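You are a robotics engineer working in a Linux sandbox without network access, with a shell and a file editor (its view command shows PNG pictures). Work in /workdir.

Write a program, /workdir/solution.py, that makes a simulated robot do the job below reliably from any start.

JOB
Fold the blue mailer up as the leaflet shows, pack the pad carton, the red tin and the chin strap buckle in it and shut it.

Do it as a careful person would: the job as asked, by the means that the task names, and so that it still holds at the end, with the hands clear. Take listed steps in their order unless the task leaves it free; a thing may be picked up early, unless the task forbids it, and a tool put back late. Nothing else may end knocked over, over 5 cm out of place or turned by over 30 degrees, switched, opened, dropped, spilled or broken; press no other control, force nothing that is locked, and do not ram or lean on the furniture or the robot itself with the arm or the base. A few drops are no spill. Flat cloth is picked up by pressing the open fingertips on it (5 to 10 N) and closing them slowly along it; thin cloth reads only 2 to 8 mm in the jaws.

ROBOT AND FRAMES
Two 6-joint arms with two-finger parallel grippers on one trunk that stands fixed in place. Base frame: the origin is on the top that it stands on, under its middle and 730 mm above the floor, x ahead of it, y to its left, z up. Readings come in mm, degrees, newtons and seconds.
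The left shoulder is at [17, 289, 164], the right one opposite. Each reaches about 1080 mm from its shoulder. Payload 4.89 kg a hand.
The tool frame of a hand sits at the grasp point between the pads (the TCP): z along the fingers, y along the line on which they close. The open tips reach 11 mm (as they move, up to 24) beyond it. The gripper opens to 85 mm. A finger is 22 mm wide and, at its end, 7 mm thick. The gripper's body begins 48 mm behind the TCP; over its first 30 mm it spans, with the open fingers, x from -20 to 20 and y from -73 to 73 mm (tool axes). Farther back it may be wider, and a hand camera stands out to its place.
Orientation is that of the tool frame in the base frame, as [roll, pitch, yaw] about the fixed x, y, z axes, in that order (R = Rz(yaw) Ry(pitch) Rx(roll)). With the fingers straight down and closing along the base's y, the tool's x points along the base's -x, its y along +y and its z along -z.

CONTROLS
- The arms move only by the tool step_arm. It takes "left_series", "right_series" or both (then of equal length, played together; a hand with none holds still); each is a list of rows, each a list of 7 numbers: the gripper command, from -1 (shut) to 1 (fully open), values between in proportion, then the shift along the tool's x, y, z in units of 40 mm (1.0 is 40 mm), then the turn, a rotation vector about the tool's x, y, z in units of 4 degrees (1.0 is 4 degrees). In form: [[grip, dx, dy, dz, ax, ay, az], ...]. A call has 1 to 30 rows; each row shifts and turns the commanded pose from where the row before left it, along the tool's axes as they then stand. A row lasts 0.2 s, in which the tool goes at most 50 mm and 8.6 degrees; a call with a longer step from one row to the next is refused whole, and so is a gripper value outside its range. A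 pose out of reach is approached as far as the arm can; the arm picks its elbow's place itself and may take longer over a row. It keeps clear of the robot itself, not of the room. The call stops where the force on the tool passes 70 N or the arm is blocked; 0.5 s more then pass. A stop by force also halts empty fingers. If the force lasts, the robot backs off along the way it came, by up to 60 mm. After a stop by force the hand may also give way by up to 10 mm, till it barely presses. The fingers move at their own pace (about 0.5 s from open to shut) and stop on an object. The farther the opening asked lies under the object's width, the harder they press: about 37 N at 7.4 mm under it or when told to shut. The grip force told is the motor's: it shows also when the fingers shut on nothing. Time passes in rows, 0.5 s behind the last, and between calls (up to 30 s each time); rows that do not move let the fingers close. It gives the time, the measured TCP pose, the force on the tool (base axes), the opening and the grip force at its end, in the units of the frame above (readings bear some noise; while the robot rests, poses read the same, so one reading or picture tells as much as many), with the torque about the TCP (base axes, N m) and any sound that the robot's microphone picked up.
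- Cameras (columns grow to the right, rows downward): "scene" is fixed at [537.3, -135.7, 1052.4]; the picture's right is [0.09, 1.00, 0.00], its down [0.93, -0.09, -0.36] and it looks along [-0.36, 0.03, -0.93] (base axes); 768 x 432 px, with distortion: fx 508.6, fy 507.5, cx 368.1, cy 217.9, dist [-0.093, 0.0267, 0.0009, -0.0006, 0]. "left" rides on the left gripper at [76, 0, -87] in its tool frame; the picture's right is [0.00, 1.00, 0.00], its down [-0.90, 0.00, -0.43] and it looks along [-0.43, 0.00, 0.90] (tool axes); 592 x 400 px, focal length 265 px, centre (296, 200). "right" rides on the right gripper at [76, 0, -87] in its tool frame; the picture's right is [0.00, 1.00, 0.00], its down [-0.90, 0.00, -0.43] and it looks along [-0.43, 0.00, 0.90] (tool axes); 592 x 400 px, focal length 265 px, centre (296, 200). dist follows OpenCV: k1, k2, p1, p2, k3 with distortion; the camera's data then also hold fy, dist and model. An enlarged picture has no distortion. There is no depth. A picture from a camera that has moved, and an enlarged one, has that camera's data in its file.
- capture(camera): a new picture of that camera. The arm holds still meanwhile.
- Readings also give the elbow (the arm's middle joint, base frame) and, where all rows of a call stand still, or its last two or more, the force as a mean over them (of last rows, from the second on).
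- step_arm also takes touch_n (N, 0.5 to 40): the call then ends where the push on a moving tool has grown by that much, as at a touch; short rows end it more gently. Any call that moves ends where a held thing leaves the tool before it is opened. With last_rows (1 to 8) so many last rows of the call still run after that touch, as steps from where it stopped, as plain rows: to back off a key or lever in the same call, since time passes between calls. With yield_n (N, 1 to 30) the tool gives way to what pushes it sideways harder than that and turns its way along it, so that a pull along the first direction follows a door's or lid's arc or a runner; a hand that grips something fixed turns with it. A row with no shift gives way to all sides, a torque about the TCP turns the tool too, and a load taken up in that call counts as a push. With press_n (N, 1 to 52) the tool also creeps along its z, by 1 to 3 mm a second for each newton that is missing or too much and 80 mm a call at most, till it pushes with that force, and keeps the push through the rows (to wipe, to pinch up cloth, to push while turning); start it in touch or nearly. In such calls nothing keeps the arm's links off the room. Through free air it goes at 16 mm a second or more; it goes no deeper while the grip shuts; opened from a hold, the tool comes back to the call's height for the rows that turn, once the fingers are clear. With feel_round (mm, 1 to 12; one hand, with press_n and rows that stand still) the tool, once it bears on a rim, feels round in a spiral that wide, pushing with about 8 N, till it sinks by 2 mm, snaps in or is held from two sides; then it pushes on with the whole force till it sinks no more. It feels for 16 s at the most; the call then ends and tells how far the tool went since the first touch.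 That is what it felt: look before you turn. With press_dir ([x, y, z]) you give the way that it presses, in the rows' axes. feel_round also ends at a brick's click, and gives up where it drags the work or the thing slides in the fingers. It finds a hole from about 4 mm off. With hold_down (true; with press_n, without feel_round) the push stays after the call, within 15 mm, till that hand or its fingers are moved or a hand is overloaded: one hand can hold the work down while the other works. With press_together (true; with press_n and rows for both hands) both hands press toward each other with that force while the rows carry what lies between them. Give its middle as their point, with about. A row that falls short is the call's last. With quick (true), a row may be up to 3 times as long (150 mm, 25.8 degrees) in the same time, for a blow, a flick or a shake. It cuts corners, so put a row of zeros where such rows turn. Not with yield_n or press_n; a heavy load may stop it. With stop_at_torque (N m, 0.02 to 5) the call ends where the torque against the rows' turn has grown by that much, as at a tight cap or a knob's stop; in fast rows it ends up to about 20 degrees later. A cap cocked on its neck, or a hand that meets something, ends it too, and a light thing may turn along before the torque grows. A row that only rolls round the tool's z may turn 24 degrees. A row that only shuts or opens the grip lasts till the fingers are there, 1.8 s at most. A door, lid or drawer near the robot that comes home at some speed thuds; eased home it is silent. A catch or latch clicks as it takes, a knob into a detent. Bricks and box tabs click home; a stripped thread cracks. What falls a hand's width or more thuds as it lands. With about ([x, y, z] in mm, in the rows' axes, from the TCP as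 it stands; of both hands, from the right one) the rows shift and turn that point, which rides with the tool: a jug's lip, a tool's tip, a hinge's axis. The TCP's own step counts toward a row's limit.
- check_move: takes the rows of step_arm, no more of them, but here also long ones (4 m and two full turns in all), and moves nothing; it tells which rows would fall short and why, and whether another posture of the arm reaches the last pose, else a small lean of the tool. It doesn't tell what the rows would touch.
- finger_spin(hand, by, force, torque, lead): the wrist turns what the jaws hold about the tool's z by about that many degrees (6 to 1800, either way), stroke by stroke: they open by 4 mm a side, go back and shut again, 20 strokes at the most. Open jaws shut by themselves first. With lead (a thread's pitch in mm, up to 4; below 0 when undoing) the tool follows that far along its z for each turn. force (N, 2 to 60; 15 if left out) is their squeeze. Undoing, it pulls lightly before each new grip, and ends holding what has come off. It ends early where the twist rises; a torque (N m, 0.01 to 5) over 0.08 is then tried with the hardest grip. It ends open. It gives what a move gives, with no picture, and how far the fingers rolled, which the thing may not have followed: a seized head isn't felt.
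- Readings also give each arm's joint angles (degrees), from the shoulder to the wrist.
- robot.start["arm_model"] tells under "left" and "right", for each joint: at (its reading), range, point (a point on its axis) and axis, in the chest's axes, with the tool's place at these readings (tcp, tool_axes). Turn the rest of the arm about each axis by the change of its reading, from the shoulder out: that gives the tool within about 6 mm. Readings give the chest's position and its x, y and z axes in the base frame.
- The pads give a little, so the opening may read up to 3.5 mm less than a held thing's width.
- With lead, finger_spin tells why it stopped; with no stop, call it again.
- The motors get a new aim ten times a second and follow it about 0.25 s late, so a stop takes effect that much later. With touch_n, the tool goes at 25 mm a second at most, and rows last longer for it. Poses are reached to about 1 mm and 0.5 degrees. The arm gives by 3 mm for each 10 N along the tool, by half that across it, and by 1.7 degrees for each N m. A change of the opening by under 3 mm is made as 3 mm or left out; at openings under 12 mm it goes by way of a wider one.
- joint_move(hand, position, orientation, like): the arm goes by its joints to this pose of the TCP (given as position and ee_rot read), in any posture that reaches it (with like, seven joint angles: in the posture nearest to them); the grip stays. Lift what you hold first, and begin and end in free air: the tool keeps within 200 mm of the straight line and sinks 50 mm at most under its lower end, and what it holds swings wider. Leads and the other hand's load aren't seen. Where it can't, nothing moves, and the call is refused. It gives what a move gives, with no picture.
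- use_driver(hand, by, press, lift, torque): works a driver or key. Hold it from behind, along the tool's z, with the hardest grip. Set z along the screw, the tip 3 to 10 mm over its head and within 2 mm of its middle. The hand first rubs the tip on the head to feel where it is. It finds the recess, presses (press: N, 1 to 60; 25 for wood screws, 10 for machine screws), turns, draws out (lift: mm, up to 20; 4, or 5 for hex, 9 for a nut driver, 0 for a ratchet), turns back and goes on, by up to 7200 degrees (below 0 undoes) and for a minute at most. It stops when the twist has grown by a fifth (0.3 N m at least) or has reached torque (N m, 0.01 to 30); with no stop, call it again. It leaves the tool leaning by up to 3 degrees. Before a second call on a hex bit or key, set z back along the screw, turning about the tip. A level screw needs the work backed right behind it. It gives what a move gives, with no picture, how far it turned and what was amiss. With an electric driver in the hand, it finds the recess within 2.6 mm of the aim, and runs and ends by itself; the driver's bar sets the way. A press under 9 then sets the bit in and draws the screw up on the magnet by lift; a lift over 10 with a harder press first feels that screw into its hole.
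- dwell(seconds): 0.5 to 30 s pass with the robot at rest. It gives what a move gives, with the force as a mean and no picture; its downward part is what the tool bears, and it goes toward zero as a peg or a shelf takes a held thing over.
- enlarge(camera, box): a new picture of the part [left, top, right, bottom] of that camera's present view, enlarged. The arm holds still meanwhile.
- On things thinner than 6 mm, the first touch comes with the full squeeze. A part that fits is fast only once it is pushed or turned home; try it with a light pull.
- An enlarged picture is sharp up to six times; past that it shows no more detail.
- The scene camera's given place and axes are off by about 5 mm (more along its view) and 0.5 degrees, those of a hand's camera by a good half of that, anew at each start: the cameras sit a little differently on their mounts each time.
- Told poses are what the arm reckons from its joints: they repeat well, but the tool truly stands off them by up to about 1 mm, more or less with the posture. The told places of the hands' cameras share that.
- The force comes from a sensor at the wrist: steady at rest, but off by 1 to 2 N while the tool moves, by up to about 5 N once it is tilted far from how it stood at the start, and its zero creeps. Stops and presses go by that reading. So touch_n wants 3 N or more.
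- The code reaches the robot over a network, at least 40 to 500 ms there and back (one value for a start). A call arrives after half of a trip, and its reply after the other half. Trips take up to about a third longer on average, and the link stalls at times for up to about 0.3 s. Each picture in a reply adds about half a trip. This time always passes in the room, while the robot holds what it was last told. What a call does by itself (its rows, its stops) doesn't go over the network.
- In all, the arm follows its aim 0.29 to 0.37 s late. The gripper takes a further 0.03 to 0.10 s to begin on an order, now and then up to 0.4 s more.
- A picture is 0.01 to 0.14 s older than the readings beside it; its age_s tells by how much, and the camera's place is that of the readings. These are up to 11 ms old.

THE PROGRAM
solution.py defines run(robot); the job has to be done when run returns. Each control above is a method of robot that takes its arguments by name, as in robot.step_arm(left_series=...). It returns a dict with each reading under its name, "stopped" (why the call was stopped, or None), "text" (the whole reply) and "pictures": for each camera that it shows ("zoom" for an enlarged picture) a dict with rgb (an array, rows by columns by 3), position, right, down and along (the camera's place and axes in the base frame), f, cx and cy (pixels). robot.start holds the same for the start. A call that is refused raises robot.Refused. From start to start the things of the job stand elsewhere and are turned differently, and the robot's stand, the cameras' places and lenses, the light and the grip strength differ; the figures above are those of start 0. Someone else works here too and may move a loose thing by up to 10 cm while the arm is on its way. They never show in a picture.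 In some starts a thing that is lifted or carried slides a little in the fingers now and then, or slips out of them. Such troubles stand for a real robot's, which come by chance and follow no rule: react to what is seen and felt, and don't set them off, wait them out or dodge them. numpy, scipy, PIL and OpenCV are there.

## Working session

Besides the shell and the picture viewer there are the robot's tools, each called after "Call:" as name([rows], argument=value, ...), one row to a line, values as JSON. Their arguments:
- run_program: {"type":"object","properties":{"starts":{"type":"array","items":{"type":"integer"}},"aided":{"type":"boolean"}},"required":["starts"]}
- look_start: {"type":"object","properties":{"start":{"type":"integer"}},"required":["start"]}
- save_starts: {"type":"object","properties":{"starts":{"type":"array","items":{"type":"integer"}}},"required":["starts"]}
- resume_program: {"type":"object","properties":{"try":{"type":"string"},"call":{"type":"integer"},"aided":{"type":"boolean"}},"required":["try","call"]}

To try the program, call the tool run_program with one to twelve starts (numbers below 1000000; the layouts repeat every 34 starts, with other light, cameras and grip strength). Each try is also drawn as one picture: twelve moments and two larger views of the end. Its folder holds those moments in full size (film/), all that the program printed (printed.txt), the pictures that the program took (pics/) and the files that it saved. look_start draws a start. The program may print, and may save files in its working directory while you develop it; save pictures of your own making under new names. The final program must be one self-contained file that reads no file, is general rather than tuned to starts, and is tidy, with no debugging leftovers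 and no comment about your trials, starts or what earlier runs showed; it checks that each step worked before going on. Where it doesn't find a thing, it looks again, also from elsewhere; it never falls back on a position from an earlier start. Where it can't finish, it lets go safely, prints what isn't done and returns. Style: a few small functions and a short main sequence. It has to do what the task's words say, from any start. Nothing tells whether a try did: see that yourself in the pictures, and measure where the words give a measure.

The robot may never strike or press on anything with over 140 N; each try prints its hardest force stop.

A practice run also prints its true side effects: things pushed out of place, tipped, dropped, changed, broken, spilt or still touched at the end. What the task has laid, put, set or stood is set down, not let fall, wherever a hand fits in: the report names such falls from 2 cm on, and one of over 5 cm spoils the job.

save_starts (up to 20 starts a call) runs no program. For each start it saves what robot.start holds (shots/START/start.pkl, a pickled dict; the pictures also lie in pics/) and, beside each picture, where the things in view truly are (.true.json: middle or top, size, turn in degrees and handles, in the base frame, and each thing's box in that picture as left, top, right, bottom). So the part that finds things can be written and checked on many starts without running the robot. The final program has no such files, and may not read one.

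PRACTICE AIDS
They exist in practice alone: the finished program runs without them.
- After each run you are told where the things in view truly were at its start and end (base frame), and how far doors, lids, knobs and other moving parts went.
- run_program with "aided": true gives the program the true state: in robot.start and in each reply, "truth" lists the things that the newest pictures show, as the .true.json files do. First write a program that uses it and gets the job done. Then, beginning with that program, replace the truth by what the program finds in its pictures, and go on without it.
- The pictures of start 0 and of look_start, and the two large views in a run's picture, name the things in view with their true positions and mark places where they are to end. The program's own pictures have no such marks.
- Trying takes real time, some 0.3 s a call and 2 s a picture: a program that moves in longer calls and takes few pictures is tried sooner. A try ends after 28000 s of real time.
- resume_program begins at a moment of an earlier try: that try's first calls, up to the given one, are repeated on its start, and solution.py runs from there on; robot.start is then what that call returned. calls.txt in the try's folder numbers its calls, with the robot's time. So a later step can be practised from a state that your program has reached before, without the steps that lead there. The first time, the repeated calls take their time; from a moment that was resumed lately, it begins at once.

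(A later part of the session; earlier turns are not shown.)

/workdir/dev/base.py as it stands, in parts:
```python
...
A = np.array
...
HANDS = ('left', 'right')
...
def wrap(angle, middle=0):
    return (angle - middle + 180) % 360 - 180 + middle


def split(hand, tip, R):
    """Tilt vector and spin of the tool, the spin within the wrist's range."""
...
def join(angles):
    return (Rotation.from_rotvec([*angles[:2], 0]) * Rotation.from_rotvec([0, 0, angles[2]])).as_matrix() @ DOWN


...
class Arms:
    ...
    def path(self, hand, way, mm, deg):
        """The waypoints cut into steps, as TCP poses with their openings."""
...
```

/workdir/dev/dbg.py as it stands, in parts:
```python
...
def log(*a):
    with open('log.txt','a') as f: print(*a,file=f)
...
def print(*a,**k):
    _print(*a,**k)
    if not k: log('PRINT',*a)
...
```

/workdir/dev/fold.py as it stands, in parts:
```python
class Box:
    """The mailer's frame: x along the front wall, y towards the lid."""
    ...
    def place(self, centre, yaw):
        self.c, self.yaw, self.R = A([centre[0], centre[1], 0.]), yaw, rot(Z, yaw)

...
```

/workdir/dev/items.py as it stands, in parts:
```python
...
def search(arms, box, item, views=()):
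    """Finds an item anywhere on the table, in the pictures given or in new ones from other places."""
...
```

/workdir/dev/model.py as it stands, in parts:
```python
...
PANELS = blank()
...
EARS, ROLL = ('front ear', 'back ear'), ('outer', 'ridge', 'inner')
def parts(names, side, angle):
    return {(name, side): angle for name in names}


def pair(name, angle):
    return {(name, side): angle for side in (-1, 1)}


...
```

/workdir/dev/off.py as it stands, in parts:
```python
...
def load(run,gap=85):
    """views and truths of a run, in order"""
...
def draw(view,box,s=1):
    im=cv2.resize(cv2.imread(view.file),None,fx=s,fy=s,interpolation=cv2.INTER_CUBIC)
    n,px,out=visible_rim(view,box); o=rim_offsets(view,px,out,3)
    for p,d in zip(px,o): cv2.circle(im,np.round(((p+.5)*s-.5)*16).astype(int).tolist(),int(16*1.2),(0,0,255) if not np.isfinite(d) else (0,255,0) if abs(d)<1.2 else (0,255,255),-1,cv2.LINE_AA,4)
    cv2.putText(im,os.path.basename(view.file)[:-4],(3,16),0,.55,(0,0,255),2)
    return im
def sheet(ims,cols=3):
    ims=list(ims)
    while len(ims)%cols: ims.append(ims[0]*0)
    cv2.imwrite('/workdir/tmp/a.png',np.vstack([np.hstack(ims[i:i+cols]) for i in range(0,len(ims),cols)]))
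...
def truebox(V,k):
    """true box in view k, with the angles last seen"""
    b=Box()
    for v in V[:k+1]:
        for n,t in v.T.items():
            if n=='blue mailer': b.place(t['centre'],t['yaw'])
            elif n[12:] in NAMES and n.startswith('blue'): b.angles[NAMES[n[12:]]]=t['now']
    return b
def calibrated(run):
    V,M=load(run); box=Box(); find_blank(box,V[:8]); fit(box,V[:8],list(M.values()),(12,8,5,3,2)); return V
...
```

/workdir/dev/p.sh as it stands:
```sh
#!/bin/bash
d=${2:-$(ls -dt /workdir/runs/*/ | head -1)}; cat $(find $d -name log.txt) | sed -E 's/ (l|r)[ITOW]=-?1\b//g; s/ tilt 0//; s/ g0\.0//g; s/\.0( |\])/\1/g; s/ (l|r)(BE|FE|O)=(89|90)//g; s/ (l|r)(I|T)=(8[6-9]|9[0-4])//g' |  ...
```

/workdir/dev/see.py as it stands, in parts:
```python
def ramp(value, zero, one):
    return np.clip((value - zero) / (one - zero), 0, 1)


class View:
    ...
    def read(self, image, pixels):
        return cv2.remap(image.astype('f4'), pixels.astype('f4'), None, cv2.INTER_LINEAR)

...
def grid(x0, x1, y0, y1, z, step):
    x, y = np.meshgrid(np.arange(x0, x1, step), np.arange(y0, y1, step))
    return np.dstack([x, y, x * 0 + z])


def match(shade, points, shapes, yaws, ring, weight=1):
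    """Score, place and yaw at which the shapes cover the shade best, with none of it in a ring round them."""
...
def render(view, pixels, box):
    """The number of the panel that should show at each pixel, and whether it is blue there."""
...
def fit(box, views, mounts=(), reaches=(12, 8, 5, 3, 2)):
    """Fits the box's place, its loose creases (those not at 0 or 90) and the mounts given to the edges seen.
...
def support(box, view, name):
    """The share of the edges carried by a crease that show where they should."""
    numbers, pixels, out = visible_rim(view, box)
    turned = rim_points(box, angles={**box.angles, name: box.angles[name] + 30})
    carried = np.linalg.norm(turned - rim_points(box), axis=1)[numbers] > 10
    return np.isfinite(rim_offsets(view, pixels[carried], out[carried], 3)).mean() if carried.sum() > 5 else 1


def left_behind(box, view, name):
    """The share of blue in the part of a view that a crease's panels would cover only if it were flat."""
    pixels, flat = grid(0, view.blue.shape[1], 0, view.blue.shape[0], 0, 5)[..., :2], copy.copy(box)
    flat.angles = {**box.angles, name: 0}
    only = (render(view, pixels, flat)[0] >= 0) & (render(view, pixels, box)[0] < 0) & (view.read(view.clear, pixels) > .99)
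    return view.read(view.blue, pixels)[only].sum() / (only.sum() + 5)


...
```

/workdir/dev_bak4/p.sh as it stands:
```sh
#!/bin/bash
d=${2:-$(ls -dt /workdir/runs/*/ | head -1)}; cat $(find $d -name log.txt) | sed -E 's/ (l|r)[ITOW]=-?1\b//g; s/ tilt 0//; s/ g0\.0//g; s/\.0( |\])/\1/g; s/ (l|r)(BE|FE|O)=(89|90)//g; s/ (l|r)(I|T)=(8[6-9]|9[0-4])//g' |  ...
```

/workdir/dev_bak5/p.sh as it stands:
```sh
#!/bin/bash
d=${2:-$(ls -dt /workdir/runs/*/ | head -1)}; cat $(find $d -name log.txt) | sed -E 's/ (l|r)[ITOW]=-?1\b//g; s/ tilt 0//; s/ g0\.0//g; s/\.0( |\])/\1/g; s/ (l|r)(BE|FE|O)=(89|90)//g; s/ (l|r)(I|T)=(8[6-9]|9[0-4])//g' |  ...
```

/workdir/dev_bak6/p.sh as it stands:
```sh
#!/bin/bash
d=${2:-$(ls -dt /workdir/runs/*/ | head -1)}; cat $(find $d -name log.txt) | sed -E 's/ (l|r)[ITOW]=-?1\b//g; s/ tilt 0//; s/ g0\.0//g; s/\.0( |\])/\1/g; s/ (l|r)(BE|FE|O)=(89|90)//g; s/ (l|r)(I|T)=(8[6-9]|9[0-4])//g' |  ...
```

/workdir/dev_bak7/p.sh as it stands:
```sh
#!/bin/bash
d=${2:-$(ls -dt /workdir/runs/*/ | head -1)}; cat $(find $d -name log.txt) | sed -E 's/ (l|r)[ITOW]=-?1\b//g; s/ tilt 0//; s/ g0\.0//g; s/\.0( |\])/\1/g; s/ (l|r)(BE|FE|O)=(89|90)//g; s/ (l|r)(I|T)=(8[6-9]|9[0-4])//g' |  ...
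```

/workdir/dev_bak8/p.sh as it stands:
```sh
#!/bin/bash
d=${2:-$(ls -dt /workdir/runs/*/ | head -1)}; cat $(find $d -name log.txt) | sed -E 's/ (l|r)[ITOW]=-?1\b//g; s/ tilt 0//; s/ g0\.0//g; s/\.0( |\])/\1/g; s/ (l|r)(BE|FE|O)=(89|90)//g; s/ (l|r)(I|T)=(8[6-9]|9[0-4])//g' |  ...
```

```bash
cd /workdir && dev/p.sh 200 runs/066_start208 | grep -B6 -A10 "outer seen 22"; for s in 221 236 271; do echo; echo $s; dev/p.sh 150 runs/066_start$s | grep -E "^==|^hold|real|CHECK" | cut -c1-130; done
```

```text
#183 gripped t=466 r[28.1 -56.4 35.4] F[-1.6 0.9 1] g2.8 | M[321 -64 2] -73 B=88 F=88 lBE=85 lFE=84
  MOVED 184 blue mailer [321.0, -64.0, 2] -73 -> [326.0, -78.0, 76] -73 52
  MOVED 186 blue mailer [325.0, -78.0, 76] -73 -> [323.0, -69.0, 18] -73 5
  MOVED 187 blue mailer [323.0, -69.0, 18] -73 -> [321.0, -63.0, 2] -73 0
#187 tilted back t=480 r[28.2 -55.8 50.4] F[-1.8 0.5 3.4] g3.1 | M[321 -63 2] -73 B=88 F=89 lBE=84 lFE=84
#190 LOOK l t=485 mv 1.6 0.65/193 err [-0.1 -0.8] -0.2 | M[321 -63 2] -73 B=88 F=89 lFE=84
  outer seen 22.52821733666095 True
  STOP 198 stopped in row 5 (left hand): the held thing left the tool; the commanded pose is now the measured one
#200 pinched t=514 l[-91.9 -0.5 18.2] F[10.4 -2.7 1.8] g9.2 | M[322 -62 2] -73 F=89 lI=109 lT=71
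  HEARD 201 click, click
#201 rolled t=516 l[-91.9 -0.1 14.8] F[0.1 -5.3 40.4] g9.5 | M[322 -62 2] -73 F=88 lI=95 lT=85
#206 ridge t=525 l[-90.4 0.7 65.3] F[-0.4 -1 19.7] | M[322 -62 2] -73 F=88
#214 CHECK l t=541 mv 1.7 0.75/144 err [-0.7 -0.3] 0.3 front=90:34/34 back=90:16/44 lid=-2:15/39 o=90:14/19 | M[322 -63 2] -73 B=89 lid=-1
== packing the pad carton
hold pad carton [  55. -235.    0.   94.   15.] 48 None
  find pad carton 0.79 [  58 -235] 94.0
#222 gripped 30 t=561 r[84.4 -303.2 9.4] F[0.8 0.4 -0.2] g46.8 | M[322 -63 2] -73 F=89

221
== finding the things
== clearing the way
hold pad carton [ 250. -313.    0.   13.   15.] 48 [ 243. -340.    0.   13.   15.]
hold red tin [334 247   0  40  15] 44 [ 63 160   0 -20  15]
== raising the front wall
#83 CHECK r t=204 mv 8.4 0.87/265 err [-1.4 -1.2] -0.4 front=85:21/32 fe=-11:0/8 | M[256 -21 2] 92 F=85 lFE=-10 rFE=-10
== raising the back wall
#116 CHECK r t=307 mv 3.3 0.83/252 err [0 -1.3] 0.3 back=91:30/57 be=-23:5/6 be=-24:8/8 | M[320 -62 2] -73 B=91 F=80 rBE=-22 rFE=-
== turning ears in
#144 CHECK r t=376 mv 1.5 0.89/271 err [-0.2 -0.7] 0.1 front=76:47/58 back=80:55/70 fe=85:18/20 be=85:17/19 | M[321 -63 2] -73 B=8
== turning ears in
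#171 CHECK l t=445 mv 1.7 0.89/266 err [0 0.3] -0.4 front=75:56/72 back=79:65/77 fe=86:14/20 be=86:16/19 | M[322 -63 2] -72 B=79 F
== rolling the right wall in
#212 CHECK r t=542 mv 2.5 0.68/192 err [-0.3 -1] 0.3 front=88:34/43 back=88:31/73 o=90:14/19 | M[322 -64 2] -73 B=88
== rolling the left wall in
#247 CHECK l t=629 mv 1.3 0.90/151 err [-0.7 -0.9] 0.2 front=90:33/34 back=90:41/49 lid=-2:38/44 o=90:16/21 | M[322 -64 2] -73 B=8
== packing the pad carton
hold pad carton [ 244. -341.    0.   13.   15.] 48 None
== packing the red tin
hold red tin [ 64 159   0 280  15] 44 None
== packing the chin strap buckle
hold chin strap buckle [178.  287.    0.  299.5  25. ] 67 [243.  160.    0.  299.5  25. ]
hold chin strap buckle [245. 159.   0.  28.  15.] 37 None
== folding a wing
#342 CHECK l t=850 mv 1.2 0.94/146 err [-1 0.1] -0.2 w=91:12/12 | M[308 -52 2] -128 B=89 lW=91 lid=-1
== folding the tuck
#365 CHECK r t=909 mv 2 0.67/147 err [-1.1 -0.3] 0.2 tuck=69:30/42 | M[308 -49 2] -58 B=89 lW=91 tuck flap=68
== folding a wing
#387 CHECK r t=963 mv 1 0.62/140 err [-0.3 -0.6] 0.3 w=91:4/14 | M[307 -49 2] -58 B=89 lW=91 lid=-1 rW=91 tuck flap=68
#389 CHECK r t=965 mv 4.6 0.56/124 err [3.8 1.9] 0.4 w=90:2/11 | M[307 -49 2] -58 B=89 lW=91 lid=-1 rW=91 tuck flap=68
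#413 CHECK r t=1022 mv 2.2 0.63/130 err [-0.8 -0.1] 0 w=86:3/9 | M[307 -49 2] -58 B=89 lW=91 lid=-1 rW=93 tuck flap=68
== shutting the lid
#462 CHECK r t=1142 mv 1 0.90/130 err [-1.2 -1] 0.2 front=90:22/25 lid=90:20/23 | M[308 -50 2] -76 B=91 lid=91 rW=92
real 1156.6617188453674 1147.3

236
== finding the things
== clearing the way
hold red tin [155 159   0   0  15] 44 [ 65 160   0 -30  15]
== raising the front wall
#66 CHECK r t=183 mv 4.8 0.93/263 err [-0.8 -1.4] -0 front=85:27/32 fe=-12:1/8 | M[286 -56 2] 96 F=85 lFE=-11 rFE=-11
== raising the back wall
#99 CHECK r t=296 mv 3.2 0.94/255 err [0.1 -0.6] -0.4 back=90:54/60 be=-22:7/7 be=-22:8/10 | M[323 -61 2] -72 B=90 F=80 rBE=-20 rF
== turning ears in
#127 CHECK r t=373 mv 1.5 0.96/270 err [-0.1 -0.5] -0.5 front=76:51/57 back=78:67/70 fe=85:17/20 be=86:17/19 | M[324 -62 2] -72 B=
== turning ears in
#154 CHECK l t=450 mv 1.9 0.91/267 err [0.5 0.3] -0.1 front=75:57/73 back=79:70/77 fe=86:17/20 be=86:17/19 | M[325 -62 2] -72 B=79
== rolling the right wall in
#195 CHECK r t=560 mv 1.3 0.91/193 err [0.6 -0.3] -0.4 front=88:43/45 back=88:63/75 o=90:15/18 | M[325 -63 2] -72 B=88 lid=-1 rT=8
== rolling the left wall in
#230 CHECK l t=657 mv 0.8 0.80/154 err [-0.8 -0.8] -0.5 front=90:34/34 back=90:29/50 lid=-2:28/45 o=90:15/23 | M[327 -62 2] -72 B=
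== packing the pad carton
hold pad carton [ 212. -364.    0.   46.   25.] 48 [ 305. -320.    0.   46.   25.]
hold pad carton [ 307.  -318.     0.    44.5   15. ] 48 None
== packing the red tin
hold red tin [ 67 159   0 280  15] 44 None
== packing the chin strap buckle
hold chin strap buckle [  2.  210.    0.  128.5 -35. ] 67 [225.  140.    0.   98.5 -35. ]
hold chin strap buckle [226.  136.    0.   11.5  15. ] 37 None
== folding a wing
#342 CHECK l t=952 mv 1.8 0.85/151 err [-0.9 0.4] -0 w=92:9/13 | M[310 -52 2] -128 B=89 lW=91 lid=-1 rT=85
== folding the tuck
#365 CHECK r t=1017 mv 0.7 0.92/145 err [-0.4 -0.7] 0.2 tuck=70:40/42 | M[311 -49 2] -58 B=89 lW=91 lid=-1 rT=85 tuck flap=69
== folding a wing
#387 CHECK r t=1078 mv 0.9 0.93/138 err [0 -1.2] -0.1 w=93:11/12 | M[309 -49 2] -58 B=90 lW=91 lid=-1 rT=85 rW=92 tuck flap=68
== shutting the lid
#419 CHECK r t=1164 mv 1.1 0.92/130 err [0.3 -0.4] -0.2 front=90:22/25 lid=90:20/23 | M[309 -51 2] -76 B=91 lid=91 rT=85 rW=92
real 1156.604773759842 1170.5

271
== finding the things
== clearing the way
hold red tin [204 173   0   0  15] 44 [ 63 160   0 -30  15]
== raising the front wall
#66 CHECK r t=168 mv 11.2 0.85/239 err [-2.4 1.4] -0.2 front=85:31/32 fe=-10:4/7 | M[205 -83 2] 123 F=85 lFE=-10 rFE=-10
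== raising the back wall
#99 CHECK r t=275 mv 2.9 0.90/249 err [-1.5 1] -0.1 back=91:44/56 be=-23:6/6 be=-24:7/9 | M[321 -60 2] -73 B=91 F=80 rBE=-22 rFE=-
== turning ears in
#127 CHECK r t=345 mv 1.4 0.91/268 err [-0.5 0.3] -0.2 front=75:47/58 back=79:60/68 fe=86:12/20 be=87:15/19 | M[321 -60 2] -73 B=7
== turning ears in
#154 CHECK l t=416 mv 2.5 0.88/266 err [0.2 -0.1] -0.8 front=76:57/73 back=79:61/76 fe=85:15/20 be=87:17/19 | M[323 -60 2] -72 B=7
== rolling the right wall in
#195 CHECK r t=515 mv 1.5 0.90/195 err [-0.5 0.7] 0 front=88:42/43 back=88:60/75 o=90:18/22 | M[325 -61 2] -73 B=88
== rolling the left wall in
#230 CHECK l t=602 mv 1.2 0.85/123 err [-0.2 -0.3] -0.3 front=90:34/34 back=90:36/49 lid=-2:33/44 o=90:15/20 | M[326 -61 2] -73 B=
== packing the pad carton
hold pad carton [ 260. -376.    0.  136.  -35.] 48 [ 323. -300.    0.  136.  -35.]
hold pad carton [ 321.  -301.     0.   314.5   15. ] 48 None
== packing the red tin
hold red tin [ 65 160   0 280  15] 44 None
hold red tin [ 65 160   0 280  15] 44 None
hold red tin [  9 140   0   0  15] 44 None
== packing the chin strap buckle
hold chin strap buckle [201. 265.   0. 253.  25.] 37 [223. 140.   0. 253.  25.]
hold chin strap buckle [223. 136.   0.  73.  15.] 37 None
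hold chin strap buckle [241. 127.   0. 127.  15.] 37 None
== folding a wing
#385 CHECK l t=966 mv 1.4 0.92/119 err [-1.1 0.6] -0.3 w=93:15/16 | M[309 -52 2] -128 B=89 lW=92 lid=-1
== folding the tuck
#408 CHECK r t=1026 mv 0.9 0.94/145 err [-1 0.7] -0.1 tuck=69:41/43 | M[309 -50 2] -58 B=89 lW=92 lid=-1 tuck flap=68
== folding a wing
#430 CHECK r t=1082 mv 0.4 0.95/152 err [-1.3 0.6] -0.2 w=93:14/15 | M[309 -51 2] -58 B=90 lW=92 lid=-1 rW=92 tuck flap=68
== shutting the lid
#462 CHECK r t=1160 mv 1.7 0.94/128 err [-0.2 0.2] -0.3 front=90:23/25 lid=90:21/23 | M[308 -53 2] -76 B=91 lid=91 rW=92
real 1157.3820009231567 1165.7
```

```bash
cd /workdir && cat dev/off.py; cat tmp/t2.py | head -60; dev/p.sh 220 runs/066_start221 | grep -E "survey|LOOK|CHECK" | cut -c1-110; ls runs/066_start221 runs/066_start221/pics | head -30
```

```text
"""offline helpers: from off import *"""
import sys,json,glob,os,time
exec(''.join(open(f'/workdir/dev/{f}.py').read() for f in('base','model','see','items','fold','lid')))
np.set_printoptions(suppress=True,precision=2,linewidth=200)
def load(run,gap=85):
    """views and truths of a run, in order"""
    run=glob.glob(f'/workdir/runs/{run}*')[0]; M={h:np.zeros(6) for h in HANDS}; V=[]
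    TT=[json.loads(l) for l in open(run+'/truth.txt')] if os.path.exists(run+'/truth.txt') else []
    fs=[f for f in sorted(glob.glob(run+'/pics/*.png'),key=lambda f:int(os.path.basename(f).split('_')[0])) if '000_' not in f and('left' in f or 'right' in f)]
    for i,f in enumerate(fs):
        p=json.load(open(f[:-4]+'.json')); p['rgb']=cv2.imread(f)[:,:,::-1]; h='left' if 'left' in f else 'right'
        v=View(p,gap,M[h]); v.file=f; v.hand=h; v.T={t['name']:t for t in TT[i][1]} if len(TT)==len(fs) else {}; V.append(v)
    return V,M
def draw(view,box,s=1):
    im=cv2.resize(cv2.imread(view.file),None,fx=s,fy=s,interpolation=cv2.INTER_CUBIC)
    n,px,out=visible_rim(view,box); o=rim_offsets(view,px,out,3)
    for p,d in zip(px,o): cv2.circle(im,np.round(((p+.5)*s-.5)*16).astype(int).tolist(),int(16*1.2),(0,0,255) if not np.isfinite(d) else (0,255,0) if abs(d)<1.2 else (0,255,255),-1,cv2.LINE_AA,4)
    cv2.putText(im,os.path.basename(view.file)[:-4],(3,16),0,.55,(0,0,255),2)
    return im
def sheet(ims,cols=3):
    ims=list(ims)
    while len(ims)%cols: ims.append(ims[0]*0)
    cv2.imwrite('/workdir/tmp/a.png',np.vstack([np.hstack(ims[i:i+cols]) for i in range(0,len(ims),cols)]))
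NAMES={'front wall':'front','back wall':'back','lid':'lid','tuck flap':'tuck'}
for sd,w in((-1,'left'),(1,'right')):
    NAMES.update({f'{w} {a}':(b,sd) for a,b in(('front ear',)*2,('back ear',)*2,('outer wall','outer'),('wall top','ridge'),('inner wall','inner'),('lid wing','wing'))})
def truebox(V,k):
    """true box in view k, with the angles last seen"""
    b=Box()
    for v in V[:k+1]:
        for n,t in v.T.items():
            if n=='blue mailer': b.place(t['centre'],t['yaw'])
            elif n[12:] in NAMES and n.startswith('blue'): b.angles[NAMES[n[12:]]]=t['now']
    return b
def calibrated(run):
    V,M=load(run); box=Box(); find_blank(box,V[:8]); fit(box,V[:8],list(M.values()),(12,8,5,3,2)); return V
def idx(V,call): return [int(os.path.basename(v.file).split('_')[0]) for v in V].index(call)
import sys,re,pickle; sys.path.insert(0,'/workdir/dev')
from off import *
STEPS=[{'front': 84, **pair('front ear', -9)},{'back': 89, **pair('back ear', -19)},
 *[{'front': 76, 'back': 79, **parts(EARS, side, 84)} for side in (1,-1)],
 {'front': 88, 'back': 88, **parts(EARS + ROLL, 1, 90)},{'front': 90, 'back': 90, 'lid': -1, **parts(EARS + ROLL, -1, 90)},
 {('wing', -1): 91},{'tuck': 67},{('wing', 1): 91},{'front': 90, 'lid': 90, 'tuck': 90, **pair('wing', 90)}]
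def state(i):
    a={}
    for s in STEPS[:i+1]: a.update(s)
    return a
def ev(v,c,yaw,ang,new):
    b=Box(); b.place(c,yaw); b.angles=dict(ang); _,ag=fit(b,[v]); b.seen=b.angles
    return ag.mean(),{n:(abs(b.seen[n]-ang[n]),support(b,v,n),left_behind(b,v,n)) for n in new if new[n]>0}
out=[]
for run in sys.argv[2:]:
    V=calibrated(run); d=glob.glob(f'/workdir/runs/{run}*')[0]
    TT=[json.loads(l)[0] for l in open(d+'/truth.txt')]
    i=-1
    for l in open(d+'/log.txt'):
        if l.startswith('==') and not re.search('finding|clearing|packing',l): i+=1; first=True
        m=re.match(r'#(\d+) CHECK',l)
        if m:
            k=TT.index(int(m.group(1))); t=truebox(V,k); yaw=wrap(t.yaw,90 if i==0 else -90)
            out.append((run,int(m.group(1)),i,'pos',ev(V[k],t.c,yaw,state(i),STEPS[i])))
            if i+1<len(STEPS) and first: out.append((run,int(m.group(1)),i+1,'neg',ev(V[k],t.c,yaw,state(i+1),STEPS[i+1])))
            first=False
pickle.dump(out,open(sys.argv[1],'wb'))
survey 0.8275449101796407 1670 [257.7 -18.8   0. ] 93.872201800637 [-2.2 -3.3 -0.6 -0.2 -0.2 -0.1] [ 0.1  1.8 
#56 LOOK r t=140 mv 0.9 0.74/288 err [-0.4 -0.6] -0.1 | M[258 -19 2] 94 
#83 CHECK r t=204 mv 8.4 0.87/265 err [-1.4 -1.2] -0.4 front=85:21/32 fe=-11:0/8 | M[256 -21 2] 92 F=85 lFE=-1
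#93 LOOK r t=230 mv 1.9 0.94/244 err [-0.9 -0.8] 0 | M[322 -61 2] -72 F=85 lFE=-10 rFE=-10
#116 CHECK r t=307 mv 3.3 0.83/252 err [0 -1.3] 0.3 back=91:30/57 be=-23:5/6 be=-24:8/8 | M[320 -62 2] -73 B=9
#122 LOOK r t=320 mv 0.8 0.56/251 err [-1 -0.6] 0.2 | M[321 -62 2] -73 B=89 F=80 lBE=-22 lFE=-10
#144 CHECK r t=376 mv 1.5 0.89/271 err [-0.2 -0.7] 0.1 front=76:47/58 back=80:55/70 fe=85:18/20 be=85:17/19 | 
#149 LOOK l t=387 mv 0.7 0.70/247 err [0.1 -0.5] 0.3 | M[321 -63 2] -73 B=80 F=76 rBE=85 rFE=85
#171 CHECK l t=445 mv 1.7 0.89/266 err [0 0.3] -0.4 front=75:56/72 back=79:65/77 fe=86:14/20 be=86:16/19 | M[3
#182 LOOK r t=473 mv 2.2 0.61/270 err [-0.6 -0.8] -0.3 | M[321 -63 2] -72 B=79 F=86 lBE=85 lFE=85 rBE=84 rFE=8
#189 LOOK r t=488 mv 0.3 0.45/277 err [-1.7 -1] -0.3 | M[322 -63 2] -72 B=90 F=86 lBE=85 lFE=85 lid=1 rFE=84
#212 CHECK r t=542 mv 2.5 0.68/192 err [-0.3 -1] 0.3 front=88:34/43 back=88:31/73 o=90:14/19 | M[322 -64 2] -7
#223 LOOK l t=571 mv 1 0.84/206 err [-0.9 -1.1] 0 | M[323 -64 2] -73 B=88 F=88 lFE=84
#247 CHECK l t=629 mv 1.3 0.90/151 err [-0.7 -0.9] 0.2 front=90:33/34 back=90:41/49 lid=-2:38/44 o=90:16/21 | 
#269 LOOK r t=678 mv 0.8 0.56/122 err [-0.5 -0.6] 0.5 | M[322 -64 2] -73 B=89
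#290 LOOK l t=724 mv 0.1 0.87/151 err [-0.4 -0.6] 0.5 | M[322 -64 2] -73 B=89
#320 LOOK l t=792 mv 0.3 0.93/150 err [-0.3 -0.7] 0.4 | M[322 -64 2] -73 B=89
#329 LOOK l t=813 mv 1.4 0.68/152 err [-1.2 0] -0.2 | M[309 -51 2] -128 B=89 F=89
#342 CHECK l t=850 mv 1.2 0.94/146 err [-1 0.1] -0.2 w=91:12/12 | M[308 -52 2] -128 B=89 lW=91 lid=-1
#350 LOOK r t=868 mv 1.2 0.45/109 err [0.3 -0] -0.1 | M[308 -49 2] -58 B=89 F=90
#365 CHECK r t=909 mv 2 0.67/147 err [-1.1 -0.3] 0.2 tuck=69:30/42 | M[308 -49 2] -58 B=89 lW=91 tuck flap=68
#374 LOOK r t=926 mv 1.4 0.48/147 err [0.3 -0.1] 0.4 | M[307 -50 2] -58 B=89 F=89 tuck flap=68
#387 CHECK r t=963 mv 1 0.62/140 err [-0.3 -0.6] 0.3 w=91:4/14 | M[307 -49 2] -58 B=89 lW=91 lid=-1 rW=91 tuck
#389 CHECK r t=965 mv 4.6 0.56/124 err [3.8 1.9] 0.4 w=90:2/11 | M[307 -49 2] -58 B=89 lW=91 lid=-1 rW=91 tuck
#391 LOOK r t=967 mv 0.5 0.58/144 err [-0 -1] 0.3 | M[307 -49 2] -58 B=89 lW=91 lid=-1 rW=91 tuck flap=68
#400 LOOK r t=984 mv 1.6 0.43/147 err [1.3 1.5] 0 | M[307 -50 2] -58 B=89 F=90 tuck flap=68
#413 CHECK r t=1022 mv 2.2 0.63/130 err [-0.8 -0.1] 0 w=86:3/9 | M[307 -49 2] -58 B=89 lW=91 lid=-1 rW=93 tuck
#422 LOOK r t=1040 mv 0.9 0.46/136 err [1.5 1] -0.2 | M[307 -51 2] -58 B=89 F=89 tuck flap=68
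#440 LOOK l t=1087 mv 2.2 0.96/172 err [-0.6 0] 0.3 | M[307 -50 2] -76 B=89 lW=90 lid=-1 rW=94 tuck flap=67
#445 LOOK r t=1097 mv 0.9 0.53/157 err [0.2 -0.2] 0.3 | M[307 -50 2] -76 B=89 F=89 lW=90 lid=-1 rW=94 tuck fla
#462 CHECK r t=1142 mv 1 0.90/130 err [-1.2 -1] 0.2 front=90:22/25 lid=90:20/23 | M[308 -50 2] -76 B=91 lid=91
runs/066_start221:
calls.txt
film
film.png
log.txt
pics
printed.txt
solution.py
truth.txt

runs/066_start221/pics:
000_left.json
000_left.png
000_right.json
000_right.png
000_scene.json
000_scene.png
004_left.json
004_left.png
006_left.json
006_left.png
009_left.json
009_left.png
011_left.json
011_left.png
014_right.json
014_right.png
016_right.json
016_right.png
019_right.json
```

```bash
cd /workdir && cat > tmp/t4.py <<'E'
import sys; sys.path.insert(0,'/workdir/dev')
from off import *
run=sys.argv[1]; V=calibrated(run)
d=glob.glob(f'/workdir/runs/{run}*')[0]
TT=[json.loads(l)[0] for l in open(d+'/truth.txt')]
ims=[]
for c in map(int,sys.argv[2:]):
    k=TT.index(c); v=V[k]; t=truebox(V,k); t.place(t.c,wrap(t.yaw,-90))
    _,ag=fit(t,[v]); print(c,ag.mean())
    ims.append(draw(v,t,1)); ims.append(cv2.cvtColor((v.blue*255).astype('u1'),cv2.COLOR_GRAY2BGR))
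sheet(ims,2)
E
python3 tmp/t4.py 066_start221 189 387 400
```

```text
189 0.43416370106761565
387 0.6325301204819277
400 0.5202702702702703
```

View /workdir/tmp/a.png

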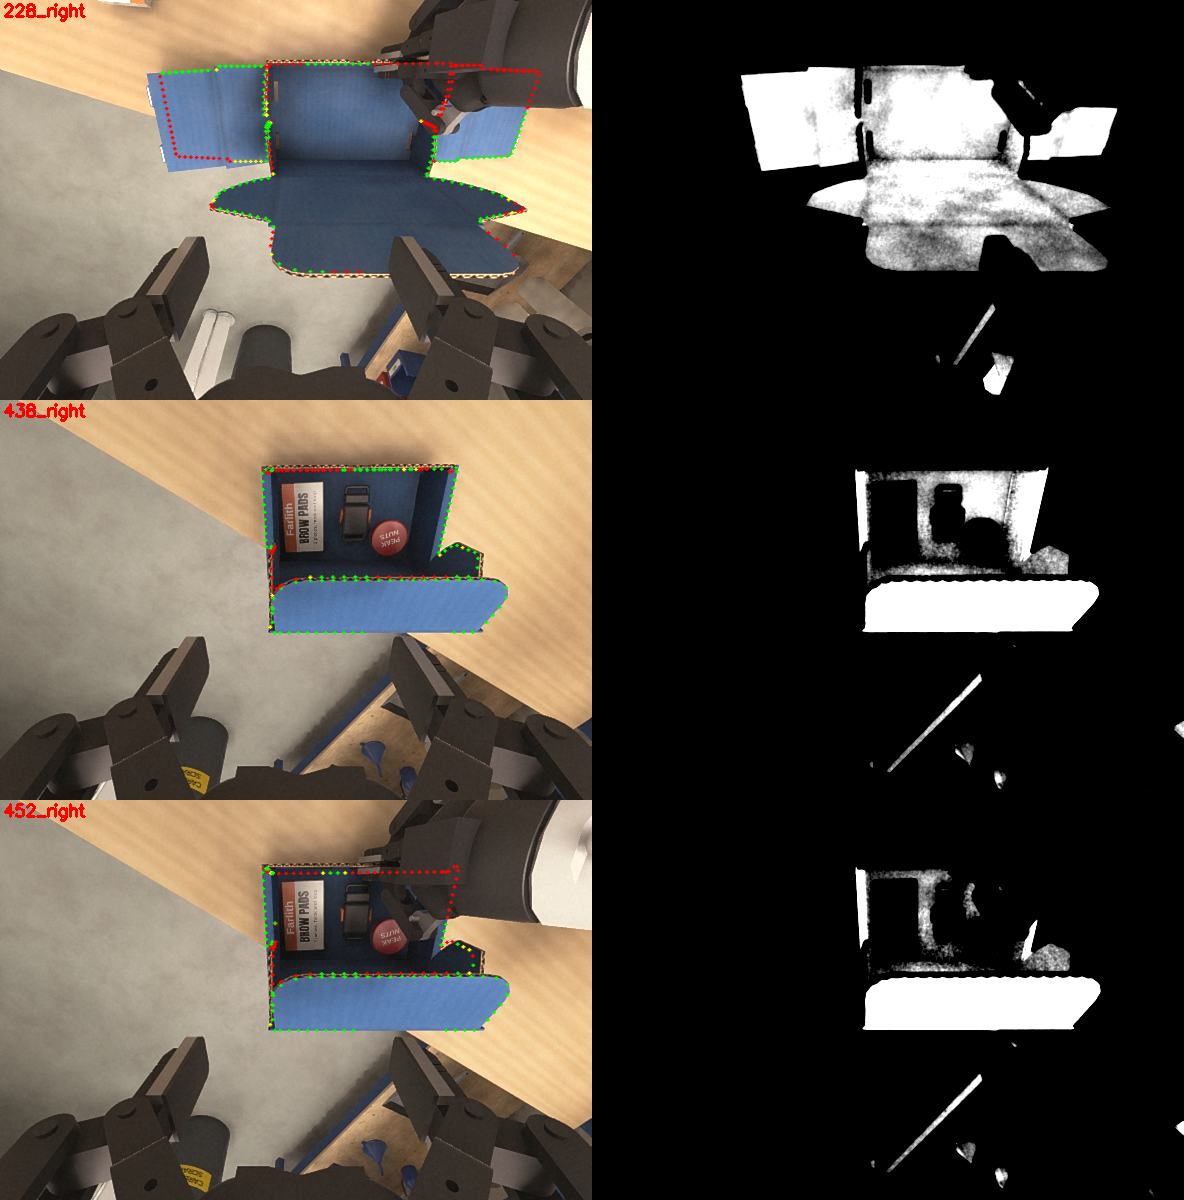

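```bash
cd /workdir && cat > tmp/t5.py <<'E'
import sys; sys.path.insert(0,'/workdir/dev')
from off import *
from multiprocessing import Pool
def job(d):
    run=os.path.basename(d); V=calibrated(run); out=[]
    for h in HANDS:
        fin=[];wood=[];blue=[];dark=[];non=[]
        for k,v in enumerate(V):
            if v.hand!=h: continue
            f=v.rgb[330:390,20:130].reshape(-1,3); 
            if k<8:
                fin.append(np.median(v.cool[380:398,260:330]))
                light=v.rgb.sum(2); w=(v.cool<-.04)&(v.cool>-.4)&(light>300)&(v.clear>0); wood.append(np.median(v.cool[w]))
            if k<8 or 'blue mailer' not in v.T: continue
            t=truebox(V,k)
            if not ('tuck' in t.angles and t.angles['tuck']>50 and t.angles.get('lid',0)<20): continue
            t.place(t.c,wrap(t.yaw,-90))
            px=grid(0,592,0,400,0,2)[...,:2]; pan,b=render(v,px,t)
            c=v.read(v.cool,px); l=v.read(v.rgb.sum(2),px)
            names=list(PANELS)
            for nm in (('wing',1),('wing',-1)):
                m=cv2.erode(((pan==names.index(nm))&b).astype('u1'),np.ones((3,3)))>0
                if m.sum()>10: dark.append((np.median(c[m]),np.median(l[m])))
            m=cv2.erode(((pan==names.index('tuck'))&b).astype('u1'),np.ones((5,5)))>0
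            if m.sum()>10: blue.append(np.median(c[m]))
        dk=min(dark) if dark else (np.nan,np.nan)
        out.append(f"{run} {h[0]} finger {np.median(fin):6.3f} wood {np.median(wood):6.3f} lit {np.median(blue) if blue else np.nan:6.3f} dark {dk[0]:6.3f} l={dk[1]:.0f}")
    return out
with Pool(4) as p:
    R=[l for o in p.map(job,sorted(glob.glob('/workdir/runs/066_*')+glob.glob('/workdir/runs/064_*'))) for l in o]
print('\n'.join(sorted(R,key=lambda l:float(l.split()[3]))))
E
nproc; time python3 tmp/t5.py
```

```text
2
064_start208 r finger -0.130 wood -0.204 lit    nan dark    nan l=nan
066_start208 r finger -0.130 wood -0.203 lit  0.341 dark  0.167 l=99
066_start242 r finger -0.123 wood -0.204 lit  0.359 dark  0.224 l=131
064_start221 r finger -0.122 wood -0.168 lit    nan dark    nan l=nan
066_start221 r finger -0.122 wood -0.168 lit  0.310 dark  0.069 l=104
064_start209 r finger -0.121 wood -0.201 lit  0.350 dark  0.119 l=118
066_start208 l finger -0.086 wood -0.200 lit  0.323 dark  0.151 l=139
066_start270 r finger -0.086 wood -0.180 lit  0.383 dark  0.220 l=146
064_start208 l finger -0.085 wood -0.200 lit    nan dark    nan l=nan
066_start269 r finger -0.075 wood -0.166 lit  0.395 dark  0.201 l=121
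064_start236 l finger -0.074 wood -0.193 lit  0.359 dark  0.116 l=143
066_start236 l finger -0.074 wood -0.193 lit  0.358 dark  0.183 l=139
066_start240 r finger -0.073 wood -0.163 lit  0.393 dark  0.152 l=147
066_start260 r finger -0.070 wood -0.155 lit  0.403 dark  0.170 l=153
064_start206 r finger -0.065 wood -0.150 lit  0.407 dark  0.265 l=88
066_start235 l finger -0.051 wood -0.194 lit  0.365 dark  0.238 l=127
064_start235 l finger -0.050 wood -0.194 lit    nan dark    nan l=nan
066_start255 r finger -0.047 wood -0.172 lit  0.379 dark  0.204 l=118
064_start209 l finger -0.046 wood -0.189 lit  0.359 dark  0.210 l=156
066_start242 l finger -0.046 wood -0.181 lit  0.359 dark  0.192 l=131
064_start210 r finger -0.042 wood -0.140 lit  0.414 dark  0.245 l=104
064_start232 r finger -0.041 wood -0.173 lit  0.385 dark  0.135 l=106
064_start236 r finger -0.037 wood -0.180 lit  0.380 dark  0.196 l=124
066_start236 r finger -0.037 wood -0.180 lit  0.381 dark  0.202 l=128
064_start232 l finger -0.035 wood -0.177 lit  0.375 dark  0.197 l=138
064_start235 r finger -0.030 wood -0.189 lit    nan dark    nan l=nan
066_start235 r finger -0.029 wood -0.189 lit  0.374 dark  0.090 l=92
064_start219 r finger -0.022 wood -0.113 lit  0.433 dark  0.278 l=108
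064_start204 r finger -0.021 wood -0.175 lit  0.386 dark  0.069 l=171
064_start206 l finger -0.019 wood -0.191 lit  0.372 dark  0.186 l=105
064_start213 r finger -0.016 wood -0.179 lit  0.384 dark  0.208 l=132
066_start261 l finger -0.016 wood -0.160 lit  0.388 dark  0.274 l=130
066_start221 l finger -0.010 wood -0.160 lit  0.397 dark  0.237 l=109
064_start221 l finger -0.009 wood -0.160 lit    nan dark    nan l=nan
066_start240 l finger -0.006 wood -0.154 lit  0.395 dark  0.283 l=136
066_start255 l finger  0.002 wood -0.150 lit  0.403 dark  0.272 l=134
064_start204 l finger  0.008 wood -0.130 lit  0.417 dark  0.242 l=120
064_start210 l finger  0.017 wood -0.137 lit  0.409 dark  0.217 l=154
064_start217 r finger  0.021 wood -0.140 lit  0.417 dark  0.251 l=101
066_start269 l finger  0.022 wood -0.129 lit  0.417 dark  0.270 l=131
064_start217 l finger  0.024 wood -0.132 lit  0.423 dark  0.254 l=124
064_start213 l finger  0.028 wood -0.123 lit  0.426 dark  0.195 l=142
064_start219 l finger  0.032 wood -0.110 lit  0.427 dark  0.274 l=180
066_start271 l finger  0.037 wood -0.110 lit  0.435 dark  0.199 l=154
066_start261 r finger  0.038 wood -0.116 lit  0.426 dark  0.181 l=121
066_start270 l finger  0.049 wood -0.110 lit  0.441 dark  0.292 l=139
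066_start260 l finger  0.052 wood -0.121 lit  0.431 dark  0.188 l=123
066_start271 r finger  0.060 wood -0.083 lit  0.453 dark  0.053 l=187
real	1m23.743s
user	2m37.576s
sys	0m5.800s
```

```bash
cd /workdir && cat > tmp/t6.py <<'E'
import sys; sys.path.insert(0,'/workdir/dev')
from off import *
for run in ('066_start221','066_start208','066_start271','066_start260'):
    V,M=load(run)
    for h in HANDS:
        c=A([np.median(v.cool[380:398,260:330]) for v in V if v.hand==h]); l=A([np.median(v.rgb[380:398,260:330].sum(2)) for v in V if v.hand==h])
        print(run,h,np.round(np.percentile(c,[0,10,50,90,100]),3).tolist(),np.percentile(l,[0,50,100]))
E
python3 tmp/t6.py
```

```text
066_start221 left [-0.156, -0.033, 0.012, 0.021, 0.025] [136.17 361.73 479.18]
066_start221 right [-0.167, -0.155, -0.145, -0.115, -0.107] [125.08 141.04 177.8 ]
066_start208 left [-0.233, -0.163, -0.065, -0.007, 0.239] [135.93 368.14 495.77]
066_start208 right [-0.228, -0.102, -0.058, -0.049, -0.032] [146.44 268.43 615.23]
066_start271 left [-0.069, -0.014, 0.033, 0.051, 0.067] [105.12 139.29 175.64]
066_start271 right [0.017, 0.042, 0.052, 0.07, 0.078] [126.06 149.05 180.35]
066_start260 left [-0.119, -0.023, 0.047, 0.06, 0.062] [216.77 408.36 577.23]
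066_start260 right [-0.377, -0.117, 0.022, 0.025, 0.028] [269.64 323.11 576.78]
```

```bash
cd /workdir && cat > tmp/t7.py <<'E'
import sys,re,pickle; sys.path.insert(0,'/workdir/dev')
from off import *
from multiprocessing import Pool
STEPS=[{'front': 84, **pair('front ear', -9)},{'back': 89, **pair('back ear', -19)},
 *[{'front': 76, 'back': 79, **parts(EARS, side, 84)} for side in (1,-1)],
 {'front': 88, 'back': 88, **parts(EARS + ROLL, 1, 90)},{'front': 90, 'back': 90, 'lid': -1, **parts(EARS + ROLL, -1, 90)},
 {('wing', -1): 91},{'tuck': 67},{('wing', 1): 91},{'front': 90, 'lid': 90, 'tuck': 90, **pair('wing', 90)}]
def state(i):
    a={}
    for s in STEPS[:i+1]: a.update(s)
    return a
def ev(v,c,yaw,ang,new):
    b=Box(); b.place(c+[1.5,-1.5,0],yaw+.7); b.angles=dict(ang); _,ag=fit(b,[v]); b.seen=b.angles
    return ag.mean(),np.linalg.norm(b.c-c),abs(b.yaw-yaw),{n:(abs(b.seen[n]-ang[n]),support(b,v,n),left_behind(b,v,n)) for n in new if new[n]>0}
VAR={'old':None,'a':.24,'b':.28,'c':.32}
def setblue(v,k):
    if k is None: v.blue=ramp(v.cool,.13,.21); return 0
    top=np.percentile(v.cool[(v.cool>.2)&(v.clear>0)],80); v.blue=ramp(v.cool-top+k,-.04,.04); return top
def job(d):
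    run=os.path.basename(d); out=[]
    V=calibrated(run)
    TT=[json.loads(l)[0] for l in open(d+'/truth.txt')]
    i=-1; folding=False
    for l in open(d+'/log.txt'):
        if l.startswith('=='):
            folding=not re.search('finding|clearing|packing',l)
            if folding: i+=1; first=True
        m=re.match(r'#(\d+) (CHECK|LOOK)',l)
        if m and (m.group(2)=='CHECK' or i>=5):
            k=TT.index(int(m.group(1))); t=truebox(V,k); yaw=wrap(t.yaw,90 if i==0 else -90)
            for name,kk in VAR.items():
                top=setblue(V[k],kk)
                if m.group(2)=='CHECK':
                    out.append((name,run,int(m.group(1)),i,'pos',top,ev(V[k],t.c,yaw,state(i),STEPS[i])))
                    if i+1<len(STEPS) and first and i>=4: out.append((name,run,int(m.group(1)),i+1,'neg',top,ev(V[k],t.c,yaw,state(i+1),STEPS[i+1])))
                elif i>5 or folding==False: out.append((name,run,int(m.group(1)),i,'look',top,ev(V[k],t.c,yaw,state(i-folding),{})))
            if m.group(2)=='CHECK': first=False
    return out
runs=[f'/workdir/runs/066_start{s}' for s in (221,208,242,271,260,270)]+['/workdir/runs/064_start209','/workdir/runs/064_start219']
with Pool(2) as p: pickle.dump(sum(p.map(job,runs,1),[]),open('tmp/t7.pkl','wb'))
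E
export OMP_NUM_THREADS=1 OPENBLAS_NUM_THREADS=1; time python3 tmp/t7.py
cat > tmp/t8.py <<'E'
import pickle,numpy as np
np.set_printoptions(suppress=True,precision=2,linewidth=200)
R=pickle.load(open('tmp/t7.pkl','rb'))
for name in dict.fromkeys(r[0] for r in R):
    print('==',name)
    for kind in('pos','look'):
        Q=[r for r in R if r[0]==name and r[4]==kind]
        print(kind,len(Q),'agree',np.percentile([r[6][0] for r in Q],[0,5,25,50]),'err',np.percentile([r[6][1] for r in Q],[50,90,100]),'yaw',np.percentile([r[6][2] for r in Q],[50,90,100]))
    Q=[r for r in R if r[0]==name and r[4]=='pos']; S=np.array([v for r in Q for v in r[6][3].values()])
    print(' pos dang',np.percentile(S[:,0],[50,95,100]),'support',np.percentile(S[:,1],[0,2,5,25]),'behind',np.percentile(S[:,2],[50,95,100]))
    ok=lambda r:r[6][0]>.55 and all(a<15 and s>.5 and b<.3 for a,s,b in r[6][3].values())
    print(' false rej',[(r[1],r[2]) for r in Q if not ok(r)],'false acc',[(r[1],r[2]) for r in R if r[0]==name and r[4]=='neg' and ok(r)])
print(np.percentile([r[5] for r in R if r[0]=='a'],[0,10,50,90,100]))
E
python3 tmp/t8.py
```

```text
== old
pos 84 agree [0.56 0.69 0.87 0.9 ] err [0.94 1.77 4.22] yaw [0.27 0.49 0.79]
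look 69 agree [0.42 0.48 0.7  0.8 ] err [0.74 1.53 2.09] yaw [0.2  0.52 0.77]
 pos dang [ 0.    2.26 11.97] support [0.27 0.59 0.76 0.89] behind [0.   0.01 0.95]
 false rej [('066_start221', 387), ('066_start221', 389), ('066_start242', 155), ('066_start242', 157)] false acc []
== a
pos 84 agree [0.73 0.83 0.88 0.93] err [1.04 1.71 2.71] yaw [0.26 0.48 0.79]
look 69 agree [0.62 0.7  0.76 0.89] err [0.8  1.52 1.92] yaw [0.21 0.47 0.76]
 pos dang [ 0.    2.36 11.94] support [0.4  0.62 0.72 0.89] behind [0.   0.1  0.97]
 false rej [('066_start242', 155), ('066_start242', 157)] false acc []
== b
pos 84 agree [0.73 0.82 0.88 0.92] err [1.02 1.73 2.69] yaw [0.25 0.48 0.79]
look 69 agree [0.59 0.66 0.77 0.92] err [0.77 1.56 1.98] yaw [0.2  0.4  0.76]
 pos dang [ 0.    2.35 11.92] support [0.47 0.56 0.62 0.86] behind [0.   0.22 0.97]
 false rej [('066_start242', 155), ('066_start242', 157), ('066_start271', 154), ('066_start271', 385), ('066_start260', 352), ('066_start270', 340), ('064_start209', 356), ('064_start219', 324)] false acc []
== c
pos 84 agree [0.71 0.71 0.78 0.85] err [1.07 1.77 2.58] yaw [0.25 0.49 0.78]
look 69 agree [0.57 0.59 0.73 0.78] err [0.75 1.48 2.03] yaw [0.2  0.41 0.76]
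 pos dang [ 0.    2.39 11.78] support [0.42 0.47 0.53 0.76] behind [0.   0.58 0.97]
 false rej [('066_start221', 116), ('066_start221', 144), ('066_start221', 212), ('066_start221', 247), ('066_start221', 342), ('066_start208', 83), ('066_start208', 111), ('066_start208', 138), ('066_start208', 179), ('066_start208', 307), ('066_start242', 83), ('066_start242', 111), ('066_start242', 155), ('066_start242', 157), ('066_start242', 201), ('066_start242', 235), ('066_start242', 328), ('066_start271', 99), ('066_start271', 127), ('066_start271', 154), ('066_start271', 195), ('066_start271', 230), ('066_start271', 385), ('066_start260', 99), ('066_start260', 127), ('066_start260', 195), ('066_start260', 229), ('066_start260', 352), ('066_start270', 98), ('066_start270', 126), ('066_start270', 153), ('066_start270', 194), ('066_start270', 229), ('066_start270', 340), ('064_start209', 115), ('064_start209', 143), ('064_start209', 210), ('064_start209', 245), ('064_start209', 356), ('064_start219', 83), ('064_start219', 111), ('064_start219', 138), ('064_start219', 179), ('064_start219', 212), ('064_start219', 324)] false acc []
[0.23 0.26 0.34 0.4  0.46]
real	2m59.442s
user	5m48.560s
sys	0m0.854s
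```

```bash
cd /workdir && python3 - <<'E'
s=open('tmp/t7.py').read()
s=s.replace("VAR={'old':None,'a':.24,'b':.28,'c':.32}","VAR={'a':(80,.24,.06),'b':(90,.25,.04),'c':(95,.27,.04),'d':(90,.28,.06)}")
s=s.replace("top=np.percentile(v.cool[(v.cool>.2)&(v.clear>0)],80); v.blue=ramp(v.cool-top+k,-.04,.04); return top",
"top=np.percentile(np.append(v.cool[v.cool>.2],[.4]*500),k[0]); v.blue=ramp(v.cool-max(top-k[1],k[2]),-.04,.04); return top")
open('tmp/t7.py','w').write(s)
E
export OMP_NUM_THREADS=1 OPENBLAS_NUM_THREADS=1; time python3 tmp/t7.py; python3 tmp/t8.py | cut -c1-400
```

```text
== a
pos 84 agree [0.73 0.83 0.88 0.92] err [1.04 1.72 2.71] yaw [0.27 0.48 0.79]
look 69 agree [0.62 0.7  0.75 0.88] err [0.81 1.51 1.92] yaw [0.21 0.48 0.76]
 pos dang [ 0.    2.36 11.94] support [0.4  0.62 0.74 0.89] behind [0.   0.07 0.97]
 false rej [('066_start242', 155), ('066_start242', 157)] false acc []
== b
pos 84 agree [0.73 0.83 0.89 0.92] err [1.04 1.73 2.7 ] yaw [0.27 0.48 0.79]
look 69 agree [0.62 0.7  0.75 0.89] err [0.81 1.53 1.93] yaw [0.21 0.48 0.75]
 pos dang [ 0.    2.33 11.94] support [0.4  0.62 0.72 0.89] behind [0.   0.09 0.97]
 false rej [('066_start242', 155), ('066_start242', 157)] false acc []
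== c
pos 84 agree [0.73 0.83 0.88 0.93] err [1.03 1.75 2.7 ] yaw [0.27 0.48 0.79]
look 69 agree [0.63 0.7  0.76 0.89] err [0.79 1.54 1.97] yaw [0.21 0.49 0.75]
 pos dang [ 0.    2.34 11.94] support [0.4 0.6 0.7 0.9] behind [0.   0.1  0.97]
 false rej [('066_start242', 155), ('066_start242', 157)] false acc []
== d
pos 84 agree [0.73 0.83 0.88 0.93] err [1.02 1.76 2.68] yaw [0.27 0.48 0.78]
look 69 agree [0.63 0.7  0.76 0.89] err [0.79 1.54 1.98] yaw [0.21 0.47 0.76]
 pos dang [ 0.    2.37 11.94] support [0.4  0.59 0.68 0.89] behind [0.   0.13 0.97]
 false rej [('066_start242', 155), ('066_start242', 157), ('066_start271', 154)] false acc []
[0.24 0.26 0.34 0.4  0.46]
real	2m24.454s
user	4m38.405s
sys	0m1.030s
```

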